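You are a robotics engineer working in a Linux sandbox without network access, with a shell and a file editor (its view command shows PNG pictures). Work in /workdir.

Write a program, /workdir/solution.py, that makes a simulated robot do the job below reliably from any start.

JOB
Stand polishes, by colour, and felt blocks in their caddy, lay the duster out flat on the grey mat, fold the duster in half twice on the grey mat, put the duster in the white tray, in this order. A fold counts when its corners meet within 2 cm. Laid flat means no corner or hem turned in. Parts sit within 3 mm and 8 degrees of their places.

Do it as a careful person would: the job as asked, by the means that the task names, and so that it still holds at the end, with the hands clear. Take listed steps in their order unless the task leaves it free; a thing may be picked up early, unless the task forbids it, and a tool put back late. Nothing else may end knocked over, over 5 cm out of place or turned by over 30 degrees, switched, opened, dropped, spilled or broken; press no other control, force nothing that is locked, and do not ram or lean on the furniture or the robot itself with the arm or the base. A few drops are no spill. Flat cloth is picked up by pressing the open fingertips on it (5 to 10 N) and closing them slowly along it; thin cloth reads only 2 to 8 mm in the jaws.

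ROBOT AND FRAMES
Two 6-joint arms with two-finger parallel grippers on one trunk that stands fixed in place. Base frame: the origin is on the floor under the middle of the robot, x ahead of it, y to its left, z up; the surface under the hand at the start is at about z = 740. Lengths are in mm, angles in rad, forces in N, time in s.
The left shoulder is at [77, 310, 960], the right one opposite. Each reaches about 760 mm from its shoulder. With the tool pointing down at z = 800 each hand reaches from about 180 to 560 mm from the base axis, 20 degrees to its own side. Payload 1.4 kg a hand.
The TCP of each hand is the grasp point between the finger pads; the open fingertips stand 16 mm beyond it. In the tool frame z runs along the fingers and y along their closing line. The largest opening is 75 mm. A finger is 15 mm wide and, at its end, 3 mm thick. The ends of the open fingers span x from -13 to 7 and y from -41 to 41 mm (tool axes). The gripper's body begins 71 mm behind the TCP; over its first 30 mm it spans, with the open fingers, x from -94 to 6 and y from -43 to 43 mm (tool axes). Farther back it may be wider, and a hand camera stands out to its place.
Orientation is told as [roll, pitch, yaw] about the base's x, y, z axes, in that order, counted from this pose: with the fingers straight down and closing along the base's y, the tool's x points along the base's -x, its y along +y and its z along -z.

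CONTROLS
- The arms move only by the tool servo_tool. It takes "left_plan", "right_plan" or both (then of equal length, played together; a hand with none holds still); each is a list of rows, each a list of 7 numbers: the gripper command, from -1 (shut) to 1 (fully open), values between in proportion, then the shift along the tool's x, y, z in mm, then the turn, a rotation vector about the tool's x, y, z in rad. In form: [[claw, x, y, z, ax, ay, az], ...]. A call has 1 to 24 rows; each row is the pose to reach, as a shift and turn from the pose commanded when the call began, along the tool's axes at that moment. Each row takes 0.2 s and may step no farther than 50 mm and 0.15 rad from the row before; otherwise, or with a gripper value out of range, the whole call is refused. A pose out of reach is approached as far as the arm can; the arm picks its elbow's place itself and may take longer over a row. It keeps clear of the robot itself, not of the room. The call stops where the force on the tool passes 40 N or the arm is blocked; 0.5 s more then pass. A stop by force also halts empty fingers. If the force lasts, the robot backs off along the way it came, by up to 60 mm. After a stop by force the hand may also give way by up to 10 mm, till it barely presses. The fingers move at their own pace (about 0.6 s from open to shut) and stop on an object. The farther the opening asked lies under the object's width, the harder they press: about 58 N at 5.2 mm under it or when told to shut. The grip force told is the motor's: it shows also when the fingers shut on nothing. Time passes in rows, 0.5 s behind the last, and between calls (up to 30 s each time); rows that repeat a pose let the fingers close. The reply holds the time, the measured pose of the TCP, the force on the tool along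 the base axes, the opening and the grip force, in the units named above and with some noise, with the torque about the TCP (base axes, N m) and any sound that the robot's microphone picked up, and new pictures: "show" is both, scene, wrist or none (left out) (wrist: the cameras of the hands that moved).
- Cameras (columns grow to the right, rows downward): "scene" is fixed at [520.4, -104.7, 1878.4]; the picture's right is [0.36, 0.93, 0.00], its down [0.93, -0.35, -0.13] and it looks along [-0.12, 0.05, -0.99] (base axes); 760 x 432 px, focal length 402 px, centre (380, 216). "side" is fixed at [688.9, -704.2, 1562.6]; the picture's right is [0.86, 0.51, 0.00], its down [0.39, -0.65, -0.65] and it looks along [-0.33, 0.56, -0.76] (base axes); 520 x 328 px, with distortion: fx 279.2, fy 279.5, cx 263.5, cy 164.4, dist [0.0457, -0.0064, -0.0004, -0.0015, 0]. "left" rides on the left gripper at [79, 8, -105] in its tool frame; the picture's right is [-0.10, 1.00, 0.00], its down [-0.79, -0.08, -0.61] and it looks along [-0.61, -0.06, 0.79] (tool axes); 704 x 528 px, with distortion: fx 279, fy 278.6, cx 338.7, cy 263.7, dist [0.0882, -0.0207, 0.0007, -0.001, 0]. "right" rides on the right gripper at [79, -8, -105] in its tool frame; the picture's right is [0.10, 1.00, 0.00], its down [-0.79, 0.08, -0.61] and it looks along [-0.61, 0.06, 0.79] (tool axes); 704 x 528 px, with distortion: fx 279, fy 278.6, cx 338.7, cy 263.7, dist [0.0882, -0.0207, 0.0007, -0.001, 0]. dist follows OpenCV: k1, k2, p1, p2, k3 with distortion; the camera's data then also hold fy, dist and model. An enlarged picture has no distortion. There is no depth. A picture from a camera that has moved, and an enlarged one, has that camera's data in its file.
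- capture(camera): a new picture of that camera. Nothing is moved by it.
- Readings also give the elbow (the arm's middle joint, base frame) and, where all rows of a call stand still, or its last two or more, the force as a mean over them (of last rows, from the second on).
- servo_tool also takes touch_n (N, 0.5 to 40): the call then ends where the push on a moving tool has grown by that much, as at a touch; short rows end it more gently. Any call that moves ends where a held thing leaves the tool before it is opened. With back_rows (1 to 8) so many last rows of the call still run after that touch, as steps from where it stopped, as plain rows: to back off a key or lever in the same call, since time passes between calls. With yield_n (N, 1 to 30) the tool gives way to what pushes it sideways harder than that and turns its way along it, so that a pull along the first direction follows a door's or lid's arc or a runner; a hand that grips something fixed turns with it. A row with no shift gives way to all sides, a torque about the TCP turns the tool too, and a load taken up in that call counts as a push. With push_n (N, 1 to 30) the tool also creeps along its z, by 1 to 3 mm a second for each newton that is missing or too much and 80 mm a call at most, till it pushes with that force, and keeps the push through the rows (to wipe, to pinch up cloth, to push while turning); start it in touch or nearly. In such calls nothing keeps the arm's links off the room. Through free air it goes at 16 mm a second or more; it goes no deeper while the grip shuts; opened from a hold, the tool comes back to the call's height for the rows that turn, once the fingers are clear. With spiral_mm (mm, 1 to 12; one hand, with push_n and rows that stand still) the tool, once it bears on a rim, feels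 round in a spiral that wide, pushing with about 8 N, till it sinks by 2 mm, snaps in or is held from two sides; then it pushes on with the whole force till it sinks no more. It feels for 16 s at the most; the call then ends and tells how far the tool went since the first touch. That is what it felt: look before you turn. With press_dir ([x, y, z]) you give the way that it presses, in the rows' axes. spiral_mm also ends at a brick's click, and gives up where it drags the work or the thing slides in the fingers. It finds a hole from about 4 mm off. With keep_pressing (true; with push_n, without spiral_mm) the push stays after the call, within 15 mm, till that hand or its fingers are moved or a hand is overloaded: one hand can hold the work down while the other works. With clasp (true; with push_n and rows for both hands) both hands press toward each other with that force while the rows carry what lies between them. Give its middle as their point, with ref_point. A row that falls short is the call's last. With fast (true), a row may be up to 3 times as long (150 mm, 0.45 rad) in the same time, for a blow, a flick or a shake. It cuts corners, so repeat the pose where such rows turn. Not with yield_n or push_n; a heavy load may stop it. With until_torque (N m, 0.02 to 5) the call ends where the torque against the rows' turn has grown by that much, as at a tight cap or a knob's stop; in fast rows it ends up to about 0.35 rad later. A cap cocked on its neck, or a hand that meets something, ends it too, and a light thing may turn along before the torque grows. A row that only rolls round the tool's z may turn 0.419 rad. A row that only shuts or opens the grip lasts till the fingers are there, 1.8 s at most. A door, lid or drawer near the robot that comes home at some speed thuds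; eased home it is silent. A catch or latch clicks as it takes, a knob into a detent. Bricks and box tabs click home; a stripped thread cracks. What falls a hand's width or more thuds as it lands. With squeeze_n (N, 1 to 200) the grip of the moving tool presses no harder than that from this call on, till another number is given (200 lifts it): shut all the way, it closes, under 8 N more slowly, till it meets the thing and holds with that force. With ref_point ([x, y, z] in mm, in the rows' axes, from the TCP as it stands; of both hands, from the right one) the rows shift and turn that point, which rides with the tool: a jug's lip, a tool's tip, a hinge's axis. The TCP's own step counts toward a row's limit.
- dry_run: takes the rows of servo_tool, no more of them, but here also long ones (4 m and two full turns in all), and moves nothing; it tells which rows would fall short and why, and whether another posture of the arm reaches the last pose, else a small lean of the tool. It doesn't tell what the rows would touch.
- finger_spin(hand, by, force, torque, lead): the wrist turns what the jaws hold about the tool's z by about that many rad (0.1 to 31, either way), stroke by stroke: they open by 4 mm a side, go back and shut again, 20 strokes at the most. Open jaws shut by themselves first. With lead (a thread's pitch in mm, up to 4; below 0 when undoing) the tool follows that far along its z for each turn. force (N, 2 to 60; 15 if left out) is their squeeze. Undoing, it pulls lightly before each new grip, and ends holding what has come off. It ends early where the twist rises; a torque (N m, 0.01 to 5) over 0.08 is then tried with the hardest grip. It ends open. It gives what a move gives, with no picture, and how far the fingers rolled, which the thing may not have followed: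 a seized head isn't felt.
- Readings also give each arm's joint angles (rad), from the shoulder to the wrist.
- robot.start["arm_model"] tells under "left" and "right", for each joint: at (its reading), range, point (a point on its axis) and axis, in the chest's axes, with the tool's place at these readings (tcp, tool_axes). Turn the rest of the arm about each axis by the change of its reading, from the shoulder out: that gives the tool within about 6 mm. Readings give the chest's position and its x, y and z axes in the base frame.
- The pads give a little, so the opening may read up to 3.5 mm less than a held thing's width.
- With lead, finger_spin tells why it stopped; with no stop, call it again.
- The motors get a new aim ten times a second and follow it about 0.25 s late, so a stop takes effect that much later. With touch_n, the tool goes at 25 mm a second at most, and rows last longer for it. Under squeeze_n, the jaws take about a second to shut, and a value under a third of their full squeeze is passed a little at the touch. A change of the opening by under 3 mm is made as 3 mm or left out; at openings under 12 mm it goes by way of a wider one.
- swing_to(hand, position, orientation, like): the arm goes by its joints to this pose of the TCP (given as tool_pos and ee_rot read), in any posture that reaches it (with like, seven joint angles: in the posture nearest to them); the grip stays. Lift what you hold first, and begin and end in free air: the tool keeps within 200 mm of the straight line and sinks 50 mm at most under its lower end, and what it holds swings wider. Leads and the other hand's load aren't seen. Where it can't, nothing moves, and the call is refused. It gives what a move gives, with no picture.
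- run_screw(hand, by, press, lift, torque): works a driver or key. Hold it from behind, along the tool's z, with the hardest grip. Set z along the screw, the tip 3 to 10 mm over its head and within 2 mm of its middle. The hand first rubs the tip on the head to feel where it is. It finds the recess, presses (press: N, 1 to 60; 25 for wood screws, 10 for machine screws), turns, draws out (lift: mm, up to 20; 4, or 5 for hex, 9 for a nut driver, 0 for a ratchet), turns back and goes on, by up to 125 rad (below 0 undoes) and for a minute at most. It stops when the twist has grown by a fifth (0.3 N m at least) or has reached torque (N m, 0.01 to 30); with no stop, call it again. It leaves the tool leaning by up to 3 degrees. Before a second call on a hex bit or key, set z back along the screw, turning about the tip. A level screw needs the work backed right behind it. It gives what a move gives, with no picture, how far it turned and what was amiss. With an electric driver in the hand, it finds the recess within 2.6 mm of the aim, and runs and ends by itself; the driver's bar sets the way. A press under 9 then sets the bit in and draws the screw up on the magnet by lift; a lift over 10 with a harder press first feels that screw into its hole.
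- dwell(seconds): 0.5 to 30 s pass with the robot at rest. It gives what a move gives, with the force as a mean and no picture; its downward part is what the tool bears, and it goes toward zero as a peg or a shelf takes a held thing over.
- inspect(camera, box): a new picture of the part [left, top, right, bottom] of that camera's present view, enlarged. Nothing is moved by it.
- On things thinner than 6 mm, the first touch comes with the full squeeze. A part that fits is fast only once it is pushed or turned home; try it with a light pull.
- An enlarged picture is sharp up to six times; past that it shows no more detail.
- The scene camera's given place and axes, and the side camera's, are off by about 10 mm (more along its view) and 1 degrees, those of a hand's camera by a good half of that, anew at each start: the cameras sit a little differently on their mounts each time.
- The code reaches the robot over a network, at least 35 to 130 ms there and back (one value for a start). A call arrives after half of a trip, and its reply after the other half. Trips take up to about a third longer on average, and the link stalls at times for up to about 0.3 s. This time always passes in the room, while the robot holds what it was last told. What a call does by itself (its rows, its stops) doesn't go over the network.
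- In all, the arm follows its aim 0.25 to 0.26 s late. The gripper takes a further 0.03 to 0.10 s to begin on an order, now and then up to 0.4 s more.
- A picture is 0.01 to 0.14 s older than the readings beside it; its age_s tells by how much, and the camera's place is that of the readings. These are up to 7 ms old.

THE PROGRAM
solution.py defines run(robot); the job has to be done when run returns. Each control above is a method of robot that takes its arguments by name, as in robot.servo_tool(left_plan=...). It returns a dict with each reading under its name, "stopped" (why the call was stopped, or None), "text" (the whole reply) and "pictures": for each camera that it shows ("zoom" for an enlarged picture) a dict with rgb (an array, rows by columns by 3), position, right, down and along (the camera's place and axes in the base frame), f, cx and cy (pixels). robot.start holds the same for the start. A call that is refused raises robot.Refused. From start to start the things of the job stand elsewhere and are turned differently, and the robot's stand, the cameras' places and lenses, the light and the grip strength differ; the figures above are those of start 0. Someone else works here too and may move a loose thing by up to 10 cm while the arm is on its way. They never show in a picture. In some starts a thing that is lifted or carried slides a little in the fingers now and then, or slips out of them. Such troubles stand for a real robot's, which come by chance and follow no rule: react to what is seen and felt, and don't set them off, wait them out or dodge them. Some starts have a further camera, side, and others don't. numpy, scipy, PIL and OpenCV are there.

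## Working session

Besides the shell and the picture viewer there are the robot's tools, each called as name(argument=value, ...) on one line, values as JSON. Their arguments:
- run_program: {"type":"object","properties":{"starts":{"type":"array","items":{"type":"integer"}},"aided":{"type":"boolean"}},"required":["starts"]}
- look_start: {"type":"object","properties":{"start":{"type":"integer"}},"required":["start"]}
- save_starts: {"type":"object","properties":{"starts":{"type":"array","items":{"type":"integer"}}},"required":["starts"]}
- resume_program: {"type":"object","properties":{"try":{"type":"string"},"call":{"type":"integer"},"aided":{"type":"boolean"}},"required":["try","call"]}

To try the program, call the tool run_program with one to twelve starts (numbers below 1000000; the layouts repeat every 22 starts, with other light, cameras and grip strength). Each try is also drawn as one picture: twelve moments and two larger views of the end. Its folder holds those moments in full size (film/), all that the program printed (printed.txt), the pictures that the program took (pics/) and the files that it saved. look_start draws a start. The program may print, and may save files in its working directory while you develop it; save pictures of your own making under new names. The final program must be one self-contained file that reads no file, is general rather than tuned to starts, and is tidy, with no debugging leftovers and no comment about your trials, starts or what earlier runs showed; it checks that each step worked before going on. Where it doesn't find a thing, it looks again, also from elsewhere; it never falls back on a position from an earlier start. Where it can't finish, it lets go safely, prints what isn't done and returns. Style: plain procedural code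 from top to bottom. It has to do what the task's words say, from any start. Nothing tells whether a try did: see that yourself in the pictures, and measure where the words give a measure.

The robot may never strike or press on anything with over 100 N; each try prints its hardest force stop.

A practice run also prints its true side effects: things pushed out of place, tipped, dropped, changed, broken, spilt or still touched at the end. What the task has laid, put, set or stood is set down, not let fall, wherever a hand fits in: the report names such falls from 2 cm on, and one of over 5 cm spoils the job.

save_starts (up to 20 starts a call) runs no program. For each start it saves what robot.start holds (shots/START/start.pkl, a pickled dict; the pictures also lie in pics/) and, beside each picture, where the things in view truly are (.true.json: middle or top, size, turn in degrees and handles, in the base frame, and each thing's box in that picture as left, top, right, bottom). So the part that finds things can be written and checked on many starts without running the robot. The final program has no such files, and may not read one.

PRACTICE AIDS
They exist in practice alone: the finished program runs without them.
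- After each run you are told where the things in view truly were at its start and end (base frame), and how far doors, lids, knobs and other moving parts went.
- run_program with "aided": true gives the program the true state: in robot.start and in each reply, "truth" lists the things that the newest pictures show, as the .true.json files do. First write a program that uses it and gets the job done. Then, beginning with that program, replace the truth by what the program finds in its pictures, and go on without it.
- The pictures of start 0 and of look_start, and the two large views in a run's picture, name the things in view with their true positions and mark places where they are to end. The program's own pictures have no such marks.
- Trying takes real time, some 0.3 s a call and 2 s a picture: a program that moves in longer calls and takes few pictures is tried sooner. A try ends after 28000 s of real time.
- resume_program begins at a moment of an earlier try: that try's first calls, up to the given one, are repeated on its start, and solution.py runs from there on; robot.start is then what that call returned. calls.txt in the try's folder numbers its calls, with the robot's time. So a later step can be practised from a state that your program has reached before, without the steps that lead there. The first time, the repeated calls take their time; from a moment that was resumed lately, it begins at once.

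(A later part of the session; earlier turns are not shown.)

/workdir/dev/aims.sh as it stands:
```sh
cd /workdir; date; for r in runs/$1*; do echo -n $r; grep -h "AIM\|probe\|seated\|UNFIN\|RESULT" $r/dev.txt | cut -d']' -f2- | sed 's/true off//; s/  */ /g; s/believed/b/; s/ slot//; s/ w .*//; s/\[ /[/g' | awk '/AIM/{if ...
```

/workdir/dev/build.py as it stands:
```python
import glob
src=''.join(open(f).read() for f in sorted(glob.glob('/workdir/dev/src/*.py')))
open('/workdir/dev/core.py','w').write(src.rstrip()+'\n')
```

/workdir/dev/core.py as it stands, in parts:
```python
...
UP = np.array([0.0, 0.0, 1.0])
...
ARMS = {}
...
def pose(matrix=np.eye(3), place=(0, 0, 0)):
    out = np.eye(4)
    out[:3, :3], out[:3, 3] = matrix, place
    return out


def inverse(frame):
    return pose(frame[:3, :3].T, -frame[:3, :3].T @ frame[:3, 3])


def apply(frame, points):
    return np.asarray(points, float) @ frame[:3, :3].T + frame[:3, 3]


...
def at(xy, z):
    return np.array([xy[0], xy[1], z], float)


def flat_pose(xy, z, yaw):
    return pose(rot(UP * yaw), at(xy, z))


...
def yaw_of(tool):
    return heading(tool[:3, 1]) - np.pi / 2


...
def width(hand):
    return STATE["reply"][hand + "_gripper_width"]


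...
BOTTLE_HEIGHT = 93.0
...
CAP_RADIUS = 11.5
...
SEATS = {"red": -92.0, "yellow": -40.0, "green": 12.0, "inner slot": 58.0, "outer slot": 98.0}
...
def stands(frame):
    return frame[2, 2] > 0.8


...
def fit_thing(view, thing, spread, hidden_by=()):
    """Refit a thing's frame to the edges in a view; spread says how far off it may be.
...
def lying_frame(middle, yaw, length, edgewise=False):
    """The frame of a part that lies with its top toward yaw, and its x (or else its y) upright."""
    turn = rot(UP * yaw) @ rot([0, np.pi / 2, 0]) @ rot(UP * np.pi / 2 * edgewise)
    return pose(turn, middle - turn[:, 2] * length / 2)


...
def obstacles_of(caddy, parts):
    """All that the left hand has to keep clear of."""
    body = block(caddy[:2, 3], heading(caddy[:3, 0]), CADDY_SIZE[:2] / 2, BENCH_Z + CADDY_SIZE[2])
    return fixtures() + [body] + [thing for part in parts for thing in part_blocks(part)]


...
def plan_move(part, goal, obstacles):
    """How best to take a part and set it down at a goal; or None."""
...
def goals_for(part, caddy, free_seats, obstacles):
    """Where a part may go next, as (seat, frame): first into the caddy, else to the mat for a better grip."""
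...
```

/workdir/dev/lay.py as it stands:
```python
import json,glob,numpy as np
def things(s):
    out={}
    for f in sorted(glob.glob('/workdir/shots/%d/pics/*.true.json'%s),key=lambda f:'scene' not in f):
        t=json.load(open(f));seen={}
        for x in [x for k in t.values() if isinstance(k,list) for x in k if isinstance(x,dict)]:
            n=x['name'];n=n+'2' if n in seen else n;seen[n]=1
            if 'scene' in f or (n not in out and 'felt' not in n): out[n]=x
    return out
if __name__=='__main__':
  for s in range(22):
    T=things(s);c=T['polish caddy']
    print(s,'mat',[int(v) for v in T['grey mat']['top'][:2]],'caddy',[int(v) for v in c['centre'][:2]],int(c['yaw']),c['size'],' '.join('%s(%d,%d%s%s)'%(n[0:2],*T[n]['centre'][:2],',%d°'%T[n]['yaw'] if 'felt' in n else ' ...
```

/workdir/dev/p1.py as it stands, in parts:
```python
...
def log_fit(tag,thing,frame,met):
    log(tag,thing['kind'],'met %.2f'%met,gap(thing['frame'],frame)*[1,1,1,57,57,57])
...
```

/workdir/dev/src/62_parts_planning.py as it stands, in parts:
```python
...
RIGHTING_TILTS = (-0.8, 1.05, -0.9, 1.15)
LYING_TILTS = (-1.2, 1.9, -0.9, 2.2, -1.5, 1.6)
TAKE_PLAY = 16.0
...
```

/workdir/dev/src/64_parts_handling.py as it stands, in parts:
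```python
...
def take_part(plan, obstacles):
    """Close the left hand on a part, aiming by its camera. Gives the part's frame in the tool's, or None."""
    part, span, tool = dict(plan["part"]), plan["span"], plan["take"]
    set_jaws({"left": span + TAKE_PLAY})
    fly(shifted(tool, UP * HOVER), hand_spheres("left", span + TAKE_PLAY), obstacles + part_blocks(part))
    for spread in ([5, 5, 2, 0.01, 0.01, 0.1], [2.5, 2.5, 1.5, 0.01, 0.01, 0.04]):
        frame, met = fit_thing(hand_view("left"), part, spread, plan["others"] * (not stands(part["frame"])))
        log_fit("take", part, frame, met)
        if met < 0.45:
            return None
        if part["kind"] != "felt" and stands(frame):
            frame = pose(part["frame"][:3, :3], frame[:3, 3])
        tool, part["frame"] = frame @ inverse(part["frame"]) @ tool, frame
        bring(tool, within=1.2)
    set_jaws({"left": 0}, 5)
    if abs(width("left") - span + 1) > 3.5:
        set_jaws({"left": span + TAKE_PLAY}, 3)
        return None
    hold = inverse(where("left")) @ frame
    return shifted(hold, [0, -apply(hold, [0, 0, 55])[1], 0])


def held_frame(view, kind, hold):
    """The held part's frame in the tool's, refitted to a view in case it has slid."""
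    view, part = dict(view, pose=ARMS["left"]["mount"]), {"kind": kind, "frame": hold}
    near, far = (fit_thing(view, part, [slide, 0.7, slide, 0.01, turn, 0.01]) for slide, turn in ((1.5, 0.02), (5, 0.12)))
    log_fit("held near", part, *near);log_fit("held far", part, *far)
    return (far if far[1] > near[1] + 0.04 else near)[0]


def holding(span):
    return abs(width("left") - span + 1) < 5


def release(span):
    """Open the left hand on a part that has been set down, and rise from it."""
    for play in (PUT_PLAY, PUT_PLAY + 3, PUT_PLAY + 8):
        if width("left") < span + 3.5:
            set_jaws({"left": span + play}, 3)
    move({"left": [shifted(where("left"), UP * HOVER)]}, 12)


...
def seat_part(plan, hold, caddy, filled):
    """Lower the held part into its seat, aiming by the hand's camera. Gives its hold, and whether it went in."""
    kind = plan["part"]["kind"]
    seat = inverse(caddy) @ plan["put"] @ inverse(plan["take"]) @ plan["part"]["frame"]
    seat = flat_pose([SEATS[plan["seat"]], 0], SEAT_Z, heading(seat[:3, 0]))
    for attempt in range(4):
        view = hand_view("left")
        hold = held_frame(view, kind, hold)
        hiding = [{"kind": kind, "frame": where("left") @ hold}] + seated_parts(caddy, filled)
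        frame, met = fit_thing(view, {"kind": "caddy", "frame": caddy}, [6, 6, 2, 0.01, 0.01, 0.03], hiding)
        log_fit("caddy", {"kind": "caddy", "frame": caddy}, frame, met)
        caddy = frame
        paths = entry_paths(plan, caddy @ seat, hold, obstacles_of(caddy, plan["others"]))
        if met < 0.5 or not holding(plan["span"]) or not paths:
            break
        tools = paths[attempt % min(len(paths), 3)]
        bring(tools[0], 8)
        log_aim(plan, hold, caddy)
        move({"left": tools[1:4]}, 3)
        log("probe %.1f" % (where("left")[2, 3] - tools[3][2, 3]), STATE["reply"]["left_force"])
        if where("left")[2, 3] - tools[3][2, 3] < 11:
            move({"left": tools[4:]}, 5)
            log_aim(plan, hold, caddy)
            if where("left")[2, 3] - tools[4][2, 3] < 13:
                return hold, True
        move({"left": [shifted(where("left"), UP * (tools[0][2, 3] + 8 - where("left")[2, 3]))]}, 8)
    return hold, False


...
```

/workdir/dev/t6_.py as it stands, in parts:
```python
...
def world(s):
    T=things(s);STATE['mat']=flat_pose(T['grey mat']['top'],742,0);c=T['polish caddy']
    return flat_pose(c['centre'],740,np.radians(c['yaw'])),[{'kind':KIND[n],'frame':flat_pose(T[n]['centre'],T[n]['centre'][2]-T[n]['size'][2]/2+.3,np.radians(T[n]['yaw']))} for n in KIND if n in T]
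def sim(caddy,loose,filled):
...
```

run_program(starts=[0,2,6,7,13,21], aided=true)

```text
start 0: the program ran to its end; ended at 303 s after 181 calls; force stops 0; side effects: none; picture: runs/053_start0/film.png
truly, at the start (base frame, mm): polish caddy middle [556.0, 348.0, 757.0], turned 83.0 degrees; coarse polish middle [439.0, 284.0, 786.0], turned -103.0 degrees; medium polish middle [328.0, 224.0, 786.0], turned -22.0 degrees; fine polish middle [454.0, 396.0, 786.0], turned 95.0 degrees; felt block middle [388.0, 392.0, 772.0], turned 153.0 degrees; felt block middle [422.0, 205.0, 772.0], turned 134.0 degrees; duster middle [405.0, -380.0, 750.0], its own corners [[315.0, -250.0, 741.0], [282.0, -456.0, 741.0], [477.0, -502.0, 741.0], [502.0, -267.0, 741.0]], 52% lying open; grey mat top [475.0, -30.0, 742.0], turned -90.0 degrees; white tray top [663.0, -394.0, 744.0], turned -77.0 degrees
truly, at the end (base frame, mm): polish caddy middle [555.0, 347.0, 757.0], turned 84.0 degrees; coarse polish middle [545.0, 257.0, 794.0], turned 175.0 degrees; medium polish middle [551.0, 309.0, 794.0], turned 4.0 degrees; fine polish middle [556.0, 360.0, 794.0], turned 148.0 degrees; felt block middle [566.0, 445.0, 780.0], turned 84.0 degrees; felt block middle [561.0, 406.0, 780.0], turned -96.0 degrees; duster middle [405.0, -380.0, 750.0], its own corners [[315.0, -250.0, 741.0], [282.0, -456.0, 741.0], [477.0, -502.0, 741.0], [502.0, -267.0, 741.0]], 52% lying open; grey mat top [475.0, -30.0, 742.0], turned -90.0 degrees; white tray top [663.0, -394.0, 744.0], turned -77.0 degrees

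start 2: the program ran to its end; ended at 282 s after 184 calls; force stops 0; side effects: none; picture: runs/053_start2/film.png
truly, at the start (base frame, mm): polish caddy middle [528.0, 469.0, 757.0], turned -79.0 degrees; coarse polish middle [329.0, 467.0, 786.0], turned -139.0 degrees; medium polish middle [348.0, 402.0, 786.0], turned 11.0 degrees; fine polish middle [424.0, 612.0, 786.0], turned 8.0 degrees; felt block middle [352.0, 632.0, 772.0], turned 163.0 degrees; felt block middle [259.0, 403.0, 772.0], turned 5.0 degrees; duster middle [345.0, -204.0, 741.0], its own corners [[193.0, -43.0, 736.0], [187.0, -345.0, 730.0], [488.0, -359.0, 741.0], [496.0, -57.0, 746.0]], 100% lying open; grey mat top [425.0, 120.0, 742.0], turned -90.0 degrees; white tray top [633.0, -188.0, 744.0], turned -73.0 degrees; tray middle [633.0, -188.0, 752.0], turned -73.0 degrees
truly, at the end (base frame, mm): polish caddy middle [527.0, 469.0, 757.0], turned -80.0 degrees; coarse polish middle [511.0, 558.0, 794.0], turned -99.0 degrees; medium polish middle [520.0, 507.0, 794.0], turned 66.0 degrees; fine polish middle [530.0, 456.0, 794.0], turned 63.0 degrees; felt block middle [538.0, 411.0, 780.0], turned 100.0 degrees; felt block middle [544.0, 372.0, 780.0], turned -79.0 degrees; duster middle [345.0, -204.0, 741.0], its own corners [[193.0, -43.0, 736.0], [187.0, -345.0, 730.0], [488.0, -359.0, 741.0], [496.0, -57.0, 746.0]], 100% lying open; grey mat top [425.0, 120.0, 742.0], turned -90.0 degrees; white tray top [633.0, -188.0, 744.0], turned -73.0 degrees

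start 6: the program ran to its end; ended at 287 s after 175 calls; force stops 0; side effects: none; picture: runs/053_start6/film.png
truly, at the start (base frame, mm): polish caddy middle [581.0, 400.0, 757.0], turned -66.0 degrees; coarse polish middle [392.0, 336.0, 786.0], turned -116.0 degrees; medium polish middle [459.0, 255.0, 786.0], turned 37.0 degrees; fine polish middle [301.0, 363.0, 786.0], turned -175.0 degrees; felt block middle [372.0, 416.0, 772.0], turned 16.0 degrees; felt block middle [301.0, 259.0, 772.0], turned -130.0 degrees; duster middle [392.0, -308.0, 740.0], its own corners [[246.0, -142.0, 737.0], [239.0, -443.0, 716.0], [530.0, -468.0, 741.0], [548.0, -166.0, 744.0]], 100% lying open; grey mat top [475.0, 20.0, 742.0], turned -90.0 degrees; white tray top [673.0, -306.0, 744.0], turned -85.0 degrees
truly, at the end (base frame, mm): polish caddy middle [580.0, 399.0, 757.0], turned -66.0 degrees; coarse polish middle [544.0, 483.0, 794.0], turned -167.0 degrees; medium polish middle [564.0, 435.0, 794.0], turned 45.0 degrees; fine polish middle [586.0, 388.0, 794.0], turned 124.0 degrees; felt block middle [605.0, 346.0, 780.0], turned -66.0 degrees; felt block middle [620.0, 310.0, 780.0], turned -66.0 degrees; duster middle [392.0, -308.0, 740.0], its own corners [[246.0, -142.0, 737.0], [239.0, -443.0, 716.0], [530.0, -468.0, 741.0], [548.0, -166.0, 744.0]], 100% lying open; grey mat top [475.0, 20.0, 742.0], turned -90.0 degrees; white tray top [673.0, -306.0, 744.0], turned -85.0 degrees

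start 7: the program ran to its end; ended at 280 s after 180 calls; force stops 0; side effects: none; picture: runs/053_start7/film.png
truly, at the start (base frame, mm): polish caddy middle [581.0, 479.0, 757.0], turned -109.0 degrees; coarse polish middle [408.0, 454.0, 786.0], turned 50.0 degrees; medium polish middle [449.0, 345.0, 786.0], turned 28.0 degrees; fine polish middle [425.0, 568.0, 786.0], turned 168.0 degrees; felt block middle [321.0, 576.0, 772.0], turned 9.0 degrees; felt block middle [315.0, 399.0, 772.0], turned 22.0 degrees; duster middle [399.0, -238.0, 742.0], its own corners [[263.0, -64.0, 743.0], [237.0, -363.0, 718.0], [529.0, -403.0, 741.0], [562.0, -117.0, 741.0]], 100% lying open; grey mat top [475.0, 120.0, 742.0], turned -90.0 degrees; white tray top [671.0, -224.0, 744.0], turned -64.0 degrees
truly, at the end (base frame, mm): polish caddy middle [580.0, 479.0, 757.0], turned -109.0 degrees; coarse polish middle [610.0, 565.0, 794.0], turned 77.0 degrees; medium polish middle [592.0, 516.0, 794.0], turned 39.0 degrees; fine polish middle [576.0, 466.0, 794.0], turned -166.0 degrees; felt block middle [549.0, 386.0, 780.0], turned 71.0 degrees; felt block middle [561.0, 423.0, 780.0], turned -109.0 degrees; duster middle [399.0, -238.0, 742.0], its own corners [[263.0, -64.0, 743.0], [237.0, -363.0, 718.0], [529.0, -403.0, 741.0], [562.0, -117.0, 741.0]], 100% lying open; grey mat top [475.0, 120.0, 742.0], turned -90.0 degrees; white tray top [671.0, -224.0, 744.0], turned -64.0 degrees

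start 13: the program ran to its end; ended at 330 s after 206 calls; force stops 0; side effects: none; picture: runs/053_start13/film.png
truly, at the start (base frame, mm): polish caddy middle [567.0, 471.0, 757.0], turned -22.0 degrees; coarse polish middle [391.0, 424.0, 786.0], turned -89.0 degrees; medium polish middle [312.0, 363.0, 786.0], turned 55.0 degrees; fine polish middle [367.0, 517.0, 786.0], turned 176.0 degrees; felt block middle [309.0, 620.0, 772.0], turned -163.0 degrees; felt block middle [398.0, 362.0, 772.0], turned -94.0 degrees; duster middle [399.0, -208.0, 741.0], its own corners [[242.0, -52.0, 737.0], [244.0, -354.0, 738.0], [547.0, -358.0, 741.0], [545.0, -56.0, 746.0]], 100% lying open; grey mat top [475.0, 120.0, 742.0], turned -90.0 degrees; white tray top [679.0, -205.0, 744.0], turned -79.0 degrees
truly, at the end (base frame, mm): polish caddy middle [563.0, 470.0, 757.0], turned -22.0 degrees; coarse polish middle [478.0, 503.0, 794.0], turned -126.0 degrees; medium polish middle [526.0, 484.0, 794.0], turned 48.0 degrees; fine polish middle [575.0, 464.0, 794.0], turned 140.0 degrees; felt block middle [654.0, 433.0, 780.0], turned 159.0 degrees; felt block middle [618.0, 448.0, 780.0], turned 158.0 degrees; duster middle [399.0, -208.0, 741.0], its own corners [[242.0, -52.0, 737.0], [244.0, -354.0, 738.0], [547.0, -358.0, 741.0], [545.0, -56.0, 746.0]], 100% lying open; grey mat top [475.0, 120.0, 742.0], turned -90.0 degrees; white tray top [679.0, -205.0, 744.0], turned -79.0 degrees

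start 21: the program ran to its end; ended at 385 s after 217 calls; force stops 0; side effects: none; picture: runs/053_start21/film.png
truly, at the start (base frame, mm): polish caddy middle [594.0, 418.0, 757.0], turned -104.0 degrees; coarse polish middle [464.0, 419.0, 786.0], turned 169.0 degrees; medium polish middle [420.0, 329.0, 786.0], turned 76.0 degrees; fine polish middle [451.0, 487.0, 786.0], turned 2.0 degrees; felt block middle [331.0, 392.0, 772.0], turned 52.0 degrees; felt block middle [325.0, 323.0, 772.0], turned 74.0 degrees; duster middle [389.0, -311.0, 741.0], its own corners [[238.0, -152.0, 730.0], [238.0, -452.0, 721.0], [534.0, -463.0, 741.0], [536.0, -165.0, 753.0]], 100% lying open; grey mat top [475.0, 70.0, 742.0], turned -90.0 degrees; white tray top [662.0, -274.0, 744.0], turned -72.0 degrees; tray middle [662.0, -274.0, 752.0], turned -72.0 degrees
truly, at the end (base frame, mm): polish caddy middle [593.0, 418.0, 757.0], turned -104.0 degrees; coarse polish middle [615.0, 506.0, 794.0], turned -174.0 degrees; medium polish middle [393.0, 133.0, 758.0], turned 161.0 degrees; fine polish middle [451.0, 487.0, 786.0], turned 2.0 degrees; felt block middle [570.0, 323.0, 780.0], turned 76.0 degrees; felt block middle [579.0, 360.0, 780.0], turned 76.0 degrees; duster middle [389.0, -311.0, 741.0], its own corners [[238.0, -152.0, 730.0], [238.0, -452.0, 721.0], [534.0, -463.0, 741.0], [536.0, -165.0, 753.0]], 100% lying open; grey mat top [475.0, 70.0, 742.0], turned -90.0 degrees; white tray top [662.0, -274.0, 744.0], turned -72.0 degrees
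```

```bash
bash /workdir/dev/aims.sh 053
```

```text
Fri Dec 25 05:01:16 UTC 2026
runs/053_start0
 AIM outer [4.2 4.5 36.8] tilt 17 yaw 0.0 b [-4.4 -4.8 39.8] P3.0 => [0.6 1. 0.8] t2
 AIM inner [-6.9 2.2 39.8] tilt 20 yaw 2.0 b [4.4 -3.9 39.1] P3.8 => [-0.7 -0. 6.8] t5
 AIM yellow [3.6 2.2 34.8] tilt 1 b [-0. -0.6 32.8] P2.3 => [2.7 1.1 0.8] t1
 AIM red [0.5 0.4 33.8] tilt 1 b [-0.8 -0.1 32.7] P1.3 => [1.4 0.5 0.8] t1
 AIM green [-2.1 1. 31.8] tilt 1 b [-0.4 0.2 33.1] P1.5 => [0. 0.3 0.8] t1
 RESULT r:ok y:ok g:ok f:ok f:ok

runs/053_start13
 AIM outer [-4.4 -2.1 35.8] tilt 19 yaw 1.0 b [3.9 -4.9 39.2] P5.1 => [-1.1 0.3 0.8] t2
 AIM inner [-6. -0.6 35.8] tilt 24 yaw -3.0 b [4. 4. 38.8] P7.1 => [-2.3 0.9 12.8] t9
 AIM inner [-5.3 -2.4 34.8] tilt 24 yaw -3.0 b [4.2 4.1 37.9] P7.1 => [-2.3 0.9 12.8] t9
 AIM inner [-5.1 -0.2 36.8] tilt 24 yaw 3.0 b [4.4 -4.7 39. ] P6.7 => [-2.6 0.9 12.8] t10
 AIM inner [3.6 -4.2 36.8] tilt 11 yaw -1.0 b [-3.9 3.9 37.3] P-3.7 => [-1. 0.4 1.8] t7
 AIM yellow [-0.5 -1.3 33.8] tilt 1 b [-0.1 0.1 32.3] P3.1 => [0.4 -0.9 1.8] t1
 AIM red [-1.4 -1.1 33.8] tilt 1 b [-0.1 -0.3 32.7] P2.8 => [-0.5 -0.7 0.8] t1
 AIM green [2.3 -0.7 38.8] tilt 2 b [1.5 1. 37.1] P2.4 => [0.4 -1.4 0.8] t1
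 RESULT r:ok y:ok g:ok f:ok f:ok

runs/053_start2
 AIM inner [-1.7 -3.8 37.8] tilt 17 yaw -1.0 b [4.9 4.9 39.4] P2.9 => [0.8 -1.3 0.8] t3
 AIM outer [4.2 -3.6 38.8] tilt 16 yaw 1.0 b [-4.1 4.6 39. ] P3.1 => [0.7 0.9 0.8] t1
 AIM yellow [0. -2.1 35.8] tilt 1 b [0.2 0.3 33.3] P3.3 => [1.2 -1.3 0.8] t1
 AIM red [4.5 -0.8 34.8] tilt 1 b [-0.6 -0.2 34.1] P2.9 => [2.6 -0.5 1.8] t1
 AIM green [3.3 0.3 36.8] tilt 1 b [-0.7 -0.4 35.5] P1.5 => [2.3 0.5 0.8] t1
 RESULT r:ok y:ok g:ok f:ok f:ok

runs/053_start21
 AIM inner [-4.2 -1. 37.8] tilt 17 yaw -1.0 b [5.2 4.7 39.8] P3.7 => [0.7 0.2 0.8] t0
 AIM outer [-0.5 1.6 32.8] tilt 15 yaw 0.0 b [-5. 4.4 38.2] P19.4
 AIM outer [8. 0.7 40.8] tilt 20 yaw 1.0 b [-6.4 5.7 41.7] P4.5 => [2.2 -0.8 3.8] t5
 AIM red [0.6 -1.2 35.8] tilt 1 b [0.3 0.9 34.3] P0.8 => [2.3 0.3 0.8] t0
 UNFINISHED dev time limit
 RESULT r:ok y:BAD g:BAD f:ok f:ok

runs/053_start6
 AIM outer [-3.9 -2.5 38.8] tilt 16 yaw 1.0 b [3.9 -4.7 38.2] P-1.1 => [0.1 -1. 0.8] t1
 AIM inner [-1. -2.4 40.8] tilt 17 yaw -1.0 b [4.2 5. 41.5] P2.8 => [1.6 -1.4 0.8] t2
 AIM yellow [-0.6 -2.7 36.8] tilt 1 b [-0.2 -0.6 33.5] P2.7 => [1.1 -1.3 1.8] t1
 AIM red [5.2 -0.8 35.8] tilt 16 b [-5.5 3.4 37.3] P0.3 => [-0.3 1.7 0.8] t1
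 AIM green [8.7 -2.7 36.8] tilt 16 b [-4.3 5.1 38.5] P0.7 => [1. -0.3 0.8] t1
 RESULT r:ok y:ok g:ok f:ok f:ok

runs/053_start7
 AIM inner [4.9 -1.6 40.8] tilt 18 yaw -1.0 b [-3.8 -4.3 39.7] P0.1 => [1.5 -0.7 1.8] t2
 AIM outer [3.8 -0.9 35.8] tilt 16 yaw 1.0 b [-3.7 4.3 39.1] P2.0 => [0. 1. 0.8] t0
 AIM yellow [1.1 -0.7 37.8] tilt 1 b [-0.2 0.6 36. ] P2.8 => [1.1 -0.7 0.8] t1
 AIM red [3.1 0.1 34.8] tilt 3 b [-0.1 0.2 34.1] P3.3 => [3.1 0.1 4.8] t4
 AIM green [3.8 0.2 32.8] tilt 1 b [0.3 0.4 33.3] P2.0 => [1.6 0.5 0.8] t1
 RESULT r:ok y:ok g:ok f:ok f:ok
```

```bash
cd /workdir; grep -A40 "survey \['inner slot', 'outer slot'\]" runs/053_start21/dev.txt | grep -v "held\|caddy caddy" | sed 's/  */ /g' | cut -c1-190 | head -24; grep -h "held" runs/053_start13/dev.txt | sed 's/  */ /g' | sed -n 3,8p
```

```text
[122 216] survey ['inner slot', 'outer slot'] ['red 0.77', 'yellow 0.74', 'green 0.74']
[127 226] take yellow met 0.74 [ 0.5 -2.6 -0.5 0.1 1.1 -0.1]
[132 230] take yellow met 0.73 [-0.8 0.6 1.7 -0.3 0.6 -0. ]
[145 251] survey ['inner slot', 'outer slot'] ['red 0.77', 'yellow LYING 0.85', 'green 0.74']
[150 269] take red met 0.76 [-0.2 -5. 1.2 -0.5 0.4 0. ]
[154 273] take red met 0.74 [ 0.1 1.7 0.5 -0.6 0.3 0. ]
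[171 293] AIM red true off [ 0.6 -1.2 35.8] tilt 1 believed [ 0.3 0.9 34.3] w 31.2
[172 296] probe 0.8 [5.4, 0.3, -0.8]
[174 298] AIM red true off [2.3 0.3 0.8] tilt 0 believed [ 0.8 0.8 -0.7] w 31.2
[179 307] survey ['inner slot', 'outer slot', 'red'] ['yellow LYING 0.85', 'green 0.76']
[183 325] take yellow met 0.70 [-0.9 -1.3 1.1 0.2 -0.3 0.1]
[186 328] take yellow met 0.49 [ 0.8 -1.9 1.2 -0.5 0.7 2.3]
[200 352] survey ['inner slot', 'outer slot', 'red'] ['yellow LYING 0.83', 'green 0.76']
[207 367] take yellow met 0.80 [-1. -4.9 2.3 -0.7 0.2 0.4]
[210 370] take yellow met 0.00 [0. 0. 0. 0. 0. 0.]
[215 380] survey ['inner slot', 'outer slot', 'red'] ['yellow LYING 0.83', 'green 0.76']
[216 384] UNFINISHED dev time limit
[217 384] RESULT r:ok y:BAD g:BAD f:ok f:ok
[79 135] held near felt met 0.72 [ 0.2 0.3 -0.8 -0. 0.2 0.3]
[79 135] held far felt met 0.90 [ 2.3 0.2 -4.3 0. 7. 0.2]
[88 149] held near felt met 0.89 [-0.2 0. 0.2 0.1 0. 0. ]
[88 149] held far felt met 0.89 [-0.2 0. 0.2 0.1 0. 0. ]
[96 163] held near felt met 0.89 [ 0. -0. 0. 0.1 0. 0. ]
[96 163] held far felt met 0.89 [ 0. -0. -0. 0.1 0. 0. ]
```

View /workdir/runs/053_start21/film.png

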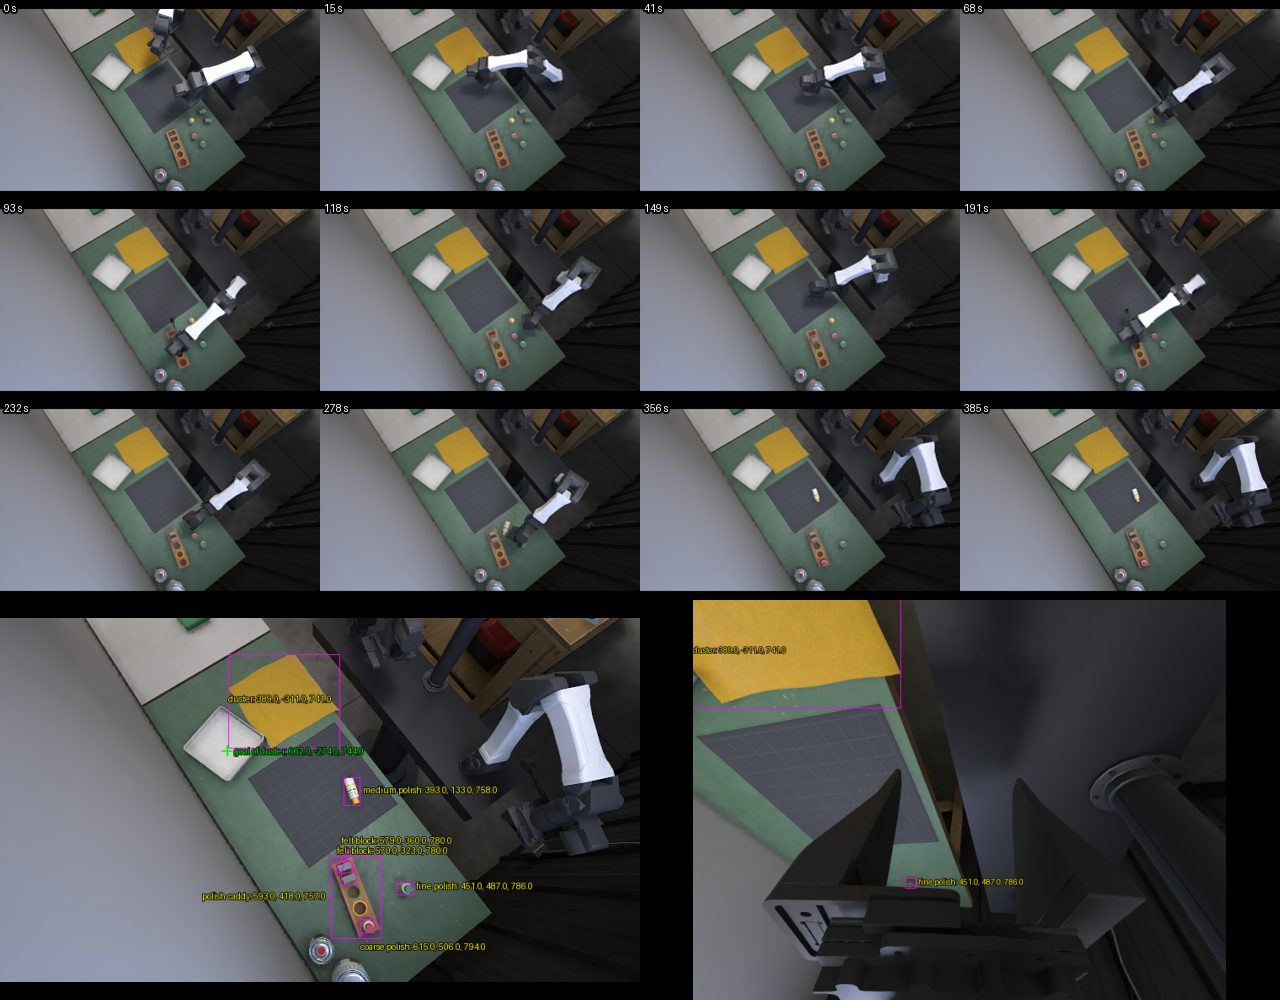

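```bash
cd /workdir; sed -n 132,145p runs/053_start21/calls.txt | tr '\n' ';'; cp solution.py /tmp/sol_parts.py; cat > solution.py <<'E'
import cv2
def run(robot):
    print(robot.start['text'][:700])
    p=robot.capture(camera='left');cv2.imwrite('w.png',p['pictures']['left']['rgb'][...,::-1]);print([t for t in p['truth'] if 'medium' in t['name']])
E
```

```text
132 230.3 s capture;133 231.8 s servo_tool;134 232.7 s servo_tool;135 233.5 s servo_tool;136 235.7 s servo_tool;137 237.0 s servo_tool;138 239.1 s servo_tool;139 241.3 s servo_tool;140 242.2 s servo_tool;141 243.8 s servo_tool;142 245.6 s servo_tool;143 247.0 s servo_tool;144 250.6 s servo_tool;145 250.7 s inspect;
```

resume_program(try="053_start21", call=139, aided=true)

```text
start 21: the program ran to its end; ended at 241 s after 1 calls; force stops 0; side effects: none; picture: runs/054_start21/film.png
truly, at the start (base frame, mm): polish caddy middle [594.0, 418.0, 757.0], turned -104.0 degrees; coarse polish middle [464.0, 419.0, 786.0], turned 169.0 degrees; medium polish middle [420.0, 329.0, 786.0], turned 76.0 degrees; fine polish middle [451.0, 487.0, 786.0], turned 2.0 degrees; felt block middle [331.0, 392.0, 772.0], turned 52.0 degrees; felt block middle [325.0, 323.0, 772.0], turned 74.0 degrees; duster middle [389.0, -311.0, 741.0], its own corners [[238.0, -152.0, 730.0], [238.0, -452.0, 721.0], [534.0, -463.0, 741.0], [536.0, -165.0, 753.0]], 100% lying open; grey mat top [475.0, 70.0, 742.0], turned -90.0 degrees; white tray top [662.0, -274.0, 744.0], turned -72.0 degrees; tray middle [662.0, -274.0, 752.0], turned -72.0 degrees
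truly, at the end (base frame, mm): polish caddy middle [594.0, 418.0, 757.0], turned -104.0 degrees; coarse polish middle [464.0, 419.0, 786.0], turned 169.0 degrees; medium polish middle [473.0, 350.0, 756.0], turned 123.0 degrees; fine polish middle [451.0, 487.0, 786.0], turned 2.0 degrees; felt block middle [570.0, 323.0, 780.0], turned 76.0 degrees; felt block middle [579.0, 360.0, 780.0], turned 76.0 degrees; duster middle [389.0, -311.0, 741.0], its own corners [[238.0, -152.0, 730.0], [238.0, -452.0, 721.0], [534.0, -463.0, 741.0], [536.0, -165.0, 753.0]], 100% lying open; grey mat top [475.0, 70.0, 742.0], turned -90.0 degrees; white tray top [662.0, -274.0, 744.0], turned -72.0 degrees; small enamel tin middle [770.0, 480.0, 776.0], turned -65.0 degrees; wood stain tin middle [750.0, 600.0, 799.0], turned -105.0 degrees
time_s: 241.3
left_tool_pos: [605.5, 461.0, 857.0]
left_ee_rot: [0.009, -0.541, 0.225]
left_force: [-9.4, -2.8, -0.5]
left_wrist_torque: [0.01, -0.1, 0.01]
left_gripper_width: 0.0
left_grip_force: 39.8
left_joint angles: [-0.29, 0.935, 0.0, 1.0, 0.665, 1.546, -0.056]
left_elbow: [283.0, 365.9, 1116.9]
right_tool_pos: [124.8, -128.9, 995.4]
right_ee_rot: [0.0, -0.138, 1.199]
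right_force: [-0.6, 0.5, -0.9]
right_wrist_torque: [-0.01, -0.01, 0.01]
right_gripper_width: 74.9
right_grip_force: 0.1
right_joint angles: [1.208, -0.297, 0.0, 2.0, 1.3, 1.571, 0.007]
right_elbow: [40.1, -354.1, 1212.1]
left joints allow a turn about the tool's z of: [1.92, -2.094]
chest position: [-0.0, 0.1, 960.0]
ches
[{'name': 'medium polish', 'centre': [473.0, 350.0, 756.0], 'size': [34.0, 34.0, 93.0], 'yaw': 123.0, 'tilt': 91, 'foot_top_z': [733.0, 779.0]}]
```

```bash
cd /workdir/dev; python3 - <<'E'
p='src/64_parts_handling.py';s=open(p).read()
i=s.index('def held_frame');j=s.index('def release')
s=s[:i]+'''def held_frame(view, kind, hold, knocked=False):
    """The held part's frame in the tool's, refitted to a view in case it has slid down or been knocked askew."""
    tool = view["pose"] @ inverse(ARMS["left"]["mount"])
    level = inverse(flat_pose((0, 0), 0, yaw_of(tool))) @ tool
    view, frame = dict(view, pose=level @ ARMS["left"]["mount"]), level @ hold
    if kind != "felt" and width("left") < 2 * CAP_RADIUS + 3:
        frame = frame @ pose(place=UP * min(0, apply(inverse(hold), [0, 0, 0])[2] - BOTTLE_HEIGHT + 2))
    fits = [fit_thing(view, {"kind": kind, "frame": frame}, [along, 0.7, down, 0.01, turn, 0.01])
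            for along, down, turn in [(1.5, 1.5, 0.02), (1.5, 8, 0.02), (3, 4, 0.12)][:2 + knocked]]
    for fit in fits: log_fit("held", {"kind": kind, "frame": frame}, *fit)
    return inverse(level) @ fits[np.argmax([met - 0.04 * rank for rank, (_, met) in enumerate(fits)])][0]


def holding():
    return width("left") > 12


'''+s[j:]
s=s.replace('holding(span)','holding()').replace('holding(plan["span"])','holding()').replace('hold = held_frame(view, kind, hold)','hold = held_frame(view, kind, hold, knocked=attempt > 0)')
s=s.replace('''    for spread in ([5, 5, 2, 0.01, 0.01, 0.1], [2.5, 2.5, 1.5, 0.01, 0.01, 0.04]):
''','''    for spread in [[5, 5, 2, 0.01, 0.01, 0.1], [2.5, 2.5, 1.5, 0.01, 0.01, 0.04]][:1 + stands(part["frame"])]:
''')
s=s.replace('''    for fit in fits: log_fit("held", {"kind": kind, "frame": frame}, *fit)
''','''    log([log_fit("held", {"kind": kind, "frame": frame}, *fit) for fit in fits] and "")
''')
open(p,'w').write(s)
E
python3 build.py; cat > t11_.py <<'E'
from t6_ import *
c,l=world(14);p={'kind':'red'}
for yaw in (-3.05,-3,-2.95,3.1):
    p['frame']=lying_frame(at((338,400),757),yaw,93,True);ob=obstacles_of(c,[])
    G=goals_for(p,c,list(SEATS),ob)[1]
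    print([(lambda x:x and round(x['merit']))(plan_move(p,g[1],ob)) for g in G], sim(c,[dict(p)],[x for x in SEATS if x!='red']))
E
OMP_NUM_THREADS=1 python3 t11_.py
```

```text
[14, 12, 12, 14, 12, 12]  r>LIE(m14 t0.4 w34 r14 h42) r>MAT(m12 t-0.8 w34 r64 h69) r>red(m12 t0.4 w34 r9 h106)
[14, 12, 12, 14, 12, 12]  r>LIE(m14 t0.4 w34 r15 h42) r>MAT(m12 t-0.8 w34 r64 h69) r>red(m12 t0.4 w34 r9 h106)
[15, 12, 12, 15, 12, 12]  r>LIE(m15 t0.4 w34 r15 h42) r>MAT(m12 t-0.8 w34 r64 h69) r>red(m12 t0.4 w34 r9 h106)
[14, 12, 12, 14, 12, 12]  r>LIE(m14 t0.4 w34 r15 h42) r>MAT(m12 t-0.8 w34 r64 h69) r>red(m12 t0.4 w34 r9 h106)
```

```bash
cd /workdir/dev; sed -i 's/LYING_TILTS = (-1.2, 1.9, -0.9, 2.2, -1.5, 1.6)/LYING_TILTS = (-1.2, 1.9, -0.9, 2.2, -1.5, 1.6, -1.9, 1.25)/' src/62_parts_planning.py; python3 build.py; cat src/70_duster_vision.py src/75_duster_handling.py; sed -n 1,32p src/80_folding.py
```

```text
# ---------------------------------------------------------------- seeing the duster

CLOTH_Z = 743.0


def yellowness(logs):
    """High on the duster; low on bench, mat, tray and robot."""
    return np.minimum(logs[..., 1] - logs[..., 2], 4 * (logs[..., 0] - logs[..., 1]) + 1.2)


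def cloth_outline(view, low, high, step=1.0, z=CLOTH_Z):
    """The outline of the largest yellow patch in a rectangle, or None."""
    points = plan_grid(low, high, z, step)
    plan, seen = from_above(view, yellowness(log_colours(view)), points)
    clear = plan[seen & (plan > 0.7)]
    if len(clear) * step ** 2 < 4000:
        return None
    mask = (seen & (plan > max(0.55, 0.5 * np.median(clear)))).astype(np.uint8)
    mask = cv2.morphologyEx(mask, cv2.MORPH_OPEN, np.ones((3, 3), np.uint8))
    contour = max(cv2.findContours(mask, cv2.RETR_EXTERNAL, cv2.CHAIN_APPROX_NONE)[0], key=cv2.contourArea)[:, 0]
    outline = points[contour[:, 1], contour[:, 0], :2]
    return outline if area_of(outline) > 0 else outline[::-1]


def area_of(outline):
    x, y = np.asarray(outline).T
    return (x @ np.roll(y, -1) - y @ np.roll(x, -1)) / 2


def corner_indices(outline):
    """Where along an outline the corners of the largest quadrilateral inside it lie."""
    hull = np.sort(cv2.convexHull(outline.astype(np.float32), returnPoints=False).ravel())
    points = outline[hull]
    best = (0, None)
    for i, j in itertools.combinations(range(len(hull)), 2):
        chord, offsets = points[j] - points[i], points - points[i]
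        heights = chord[0] * offsets[:, 1] - chord[1] * offsets[:, 0]
        if np.ptp(heights) > best[0]:
            best = (np.ptp(heights), [i, j, heights.argmin(), heights.argmax()])
    return np.sort(hull[best[1]])


def describe_cloth(outline):
    """Corners and sides of an outline, counter-clockwise from the near right corner."""
    marks = corner_indices(outline)
    marks = np.roll(marks, -outline[marks].sum(1).argmin())
    sides = [np.roll(outline, -a, axis=0)[:(b - a) % len(outline) + 1] for a, b in zip(marks, np.roll(marks, -1))]
    return {"outline": outline, "corners": outline[marks], "sides": sides, "area": area_of(outline),
            "middle": outline[marks].mean(0)}


def see_duster():
    """Find the duster on the bench with the scene camera and describe it from close up."""
    middle = STATE["mat"][:2, 3]
    outline = cloth_outline(scene_view(), middle + [-270, -760], middle + [380, 400], 3.0)
    if outline is None:
        return None
    low, high = outline.min(0) - 20, outline.max(0) + 20
    view = scene_view(low, high)
    outline = cloth_outline(view, low, high)
    return None if outline is None else dict(describe_cloth(outline), view=view)


def edge_at(side, distance):
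    """The point of a side at a distance from its start (its end, if below zero), and the inward normal there."""
    along = (side - side[0]) @ unit(side[-1] - side[0])
    distance %= along[-1]
    point = side[np.argsort(np.abs(along - distance))[:9]].mean(0)
    return point, unit(side[-1] - side[0])[::-1] * [-1, 1]


# ---------------------------------------------------------------- handling cloth

TILTS = np.arange(0.4, 0.73, 0.04)
PINCH_FORCE = 7.0
STROKE_FORCE = 5.0


def leaned(tool, about, toward, angle):
    """The tool swung about a place, so that its fingers point more toward a level direction."""
    pivot = pose(place=about)
    return nudged(pivot, np.r_[0, 0, 0, np.cross(-UP, at(toward, 0)) * angle]) @ inverse(pivot) @ tool


def press_down(tools, force):
    """Set fingertips down on cloth from just above, and press."""
    move({hand: [shifted(tool, UP * 12)] for hand, tool in tools.items()}, 20)
    settle({hand: reading_for(hand, shifted(tool, UP * 12)) for hand, tool in tools.items()}, 1.5, 2)
    follow({hand: [reading_for(hand, tool), pressing(hand, tool, force)] for hand, tool in tools.items()}, 8)


def hover(tools, opening):
    """Bring hands over their places, the fingers set."""
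    set_jaws({hand: opening for hand in tools})
    travel({hand: raised(hand, tool, 900) for hand, tool in tools.items()})
    travel({hand: raised(hand, tool, 830) for hand, tool in tools.items()})


def pinch(tools, opening, force=PINCH_FORCE, lift=15):
    """Pinch a ridge up between the fingers and lift it a little."""
    hover(tools, opening)
    press_down(tools, force)
    set_jaws({hand: 0 for hand in tools}, int(opening / 4.5))
    move({hand: [shifted(tool, UP * lift)] for hand, tool in tools.items()}, 10)


def let_go(*hands):
    """Open the fingers where they are and draw them up out of the cloth."""
    tools = {hand: where(hand) for hand in hands}
    set_jaws({hand: 30 for hand in hands}, 4)
    move({hand: [shifted(tool, UP * 35), raised(hand, tool, tool[2, 3] + 90)] for hand, tool in tools.items()}, 15)


def stroke_path(hand, start, end):
    """Tool poses that draw the shut fingertips from one place to another."""
    ahead = bearing_to(hand, (start + end) / 2)
    for swing in (0, 0.3, -0.3, 0.6, -0.6, 0.9, 1.2):
        for tilt in TILTS:
            path = [tip_pose(at(start + (end - start) * share, CLOTH_Z), ahead - SIDE[hand] * swing, tilt)
                    for share in (0, 0.5, 1)]
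            if workable(hand, path, 0):
                return path
    return None


def stroke(paths):
    """Slide cloth along under the pressed fingertips."""
    hover({hand: path[0] for hand, path in paths.items()}, 0)
    press_down({hand: path[0] for hand, path in paths.items()}, STROKE_FORCE)
    follow({hand: [pressing(hand, tool, STROKE_FORCE) for tool in path[1:]] for hand, path in paths.items()}, 10)
    move({hand: [path[-1], shifted(path[-1], UP * 30)] for hand, path in paths.items()}, 8)


# ---------------------------------------------------------------- laying the duster out

DUSTER_SIZE = 300.0
SQUARE = np.array([[-1, -1], [1, -1], [1, 1], [-1, 1]]) * DUSTER_SIZE / 2


def on_mat(points, margin):
    return np.abs(apply(inverse(STATE["mat"]), np.c_[points, np.zeros(len(points))])[:, :2]).max() < MAT_HALF - margin


def side_dent(side):
    """How far a side of the outline strays from the straight line between its corners."""
    along = unit(side[-1] - side[0])
    return np.abs((side - side[0]) @ [-along[1], along[0]]).max()


def lies_flat(cloth):
    corners = cloth["corners"]
    lengths = np.linalg.norm(corners - np.roll(corners, 1, axis=0), axis=1)
    diagonals = np.linalg.norm(corners[:2] - corners[2:], axis=1)
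    return (lengths.min() > DUSTER_SIZE - 9 and diagonals.min() > DUSTER_SIZE * 2 ** 0.5 - 13
            and cloth["area"] > 0.955 * DUSTER_SIZE ** 2 and max(map(side_dent, cloth["sides"])) < 14)


def turn_of(corners):
    """The turn of the square that best fits four corners."""
    offsets = (corners - corners.mean(0)) @ [1, 1j]
    return np.angle(offsets @ (SQUARE @ [1, -1j]))


def drag_onto_mat(cloth):
    """Pinch the middle of the edge that faces the mat and draw the duster across."""
    middle = STATE["mat"][:2, 3]
    way = 1 if middle[1] > cloth["middle"][1] else -1
    side = cloth["sides"][1 + way]
    edge, inward = edge_at(side, np.linalg.norm(side[-1] - side[0]) / 2)
    start = edge + 22 * inward
    end = np.array([np.clip(start[0], middle[0] - 60, middle[0]), middle[1] + way * (DUSTER_SIZE / 2 - 22)])
    for share, swing, hand, tilt in itertools.product((1, 0.75, 0.5, 0.3), (0, 0.25, 0.5), HANDS, TILTS):
        yaws = [-SIDE[hand] * (np.pi / 2 - swing) + wrapped(turn, np.pi) for turn in (heading(inward) + np.pi / 2, 0)]
        path = [tip_pose(at(start + (end - start) * share * part, CLOTH_Z), yaws[0] + (yaws[1] - yaws[0]) * part, tilt)
                for part in np.linspace(0, 1, 5)]
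        if workable(hand, path, 30):
            break
    else:
        raise Unfinished("the duster lies out of reach")
    pinch({hand: path[0]}, 32)
    if width(hand) > 1.2:
        move({hand: [shifted(tool, UP * rise) for tool, rise in zip(path, (17, 17, 17, 15, 6))]}, 20)
    let_go(hand)
    park(hand)


def pull_corners(cloth):
    """Stroke a left and a right corner out to where they belong when the duster lies flat on the mat."""
    corners, middle = cloth["corners"], STATE["mat"][:2, 3] - [10, 0]
    turn = np.clip(turn_of(corners), -0.05, 0.05)
    goals = middle + np.clip(corners.mean(0) - middle, -8, 8) + 1.01 * SQUARE @ rot(UP * turn)[:2, :2].T
    outward = ((goals - corners) * SQUARE).sum(1)
    paths = {}
    for hand, choices in (("right", (0, 1)), ("left", (3, 2))):
        for k in sorted(choices, key=lambda k: -outward[k]):
            inset = 24 * unit(unit(corners[k - 1] - corners[k]) + unit(corners[k - 3] - corners[k]))
            path = stroke_path(hand, corners[k] + inset, goals[k] - 24 * unit(SQUARE[k]))
            if path and hand not in paths:
                paths[hand] = path
    if paths:
        stroke(paths)
        park(*paths)


# ---------------------------------------------------------------- folding

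# How a hanging cloth is laid down: distance still to go, and height of the fingertips.
DESCENT = [(230, 905), (215, 885), (175, 870), (115, 840), (60, 795), (25, 765), (0, 752)]


def leaning_path(hand, spots, yaw, tilt, toward, lean):
    """Poses through some spots, each leaned as near to the wish as reach and room allow; or None."""
    path = []
    for spot in spots:
        leans = sorted(np.arange(-0.6, 0.76, 0.1), key=lambda angle: abs(angle - lean))
        tools = (leaned(tip_pose(spot, yaw, tilt), spot, toward, angle) for angle in leans)
        path.append(next((tool for tool in tools if workable(hand, [tool], 30)), None))
        if path[-1] is None:
            return None
    return path


def fold_path(hand, start, end, yaw, tilt, trailing):
    """Poses that lift a pinched ridge till the cloth hangs, then lay it down trailing; or None."""
    for stretch in (1.0, 0.9, 0.8):
        down = [at(end + trailing * stretch * left, z) for left, z in DESCENT]
        rise = leaning_path(hand, [at(start, 800), at(start, 860), (at(start, 905) + down[0]) / 2],
                            yaw, tilt, trailing, 0.1)
        descent = leaning_path(hand, down, yaw, tilt, trailing, 0.4)
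        if rise and descent:
            return rise + descent
    return None


def fold_once(cloth):
    """Pinch both ends of the middle line, let the halves hang together and lay them down."""
```

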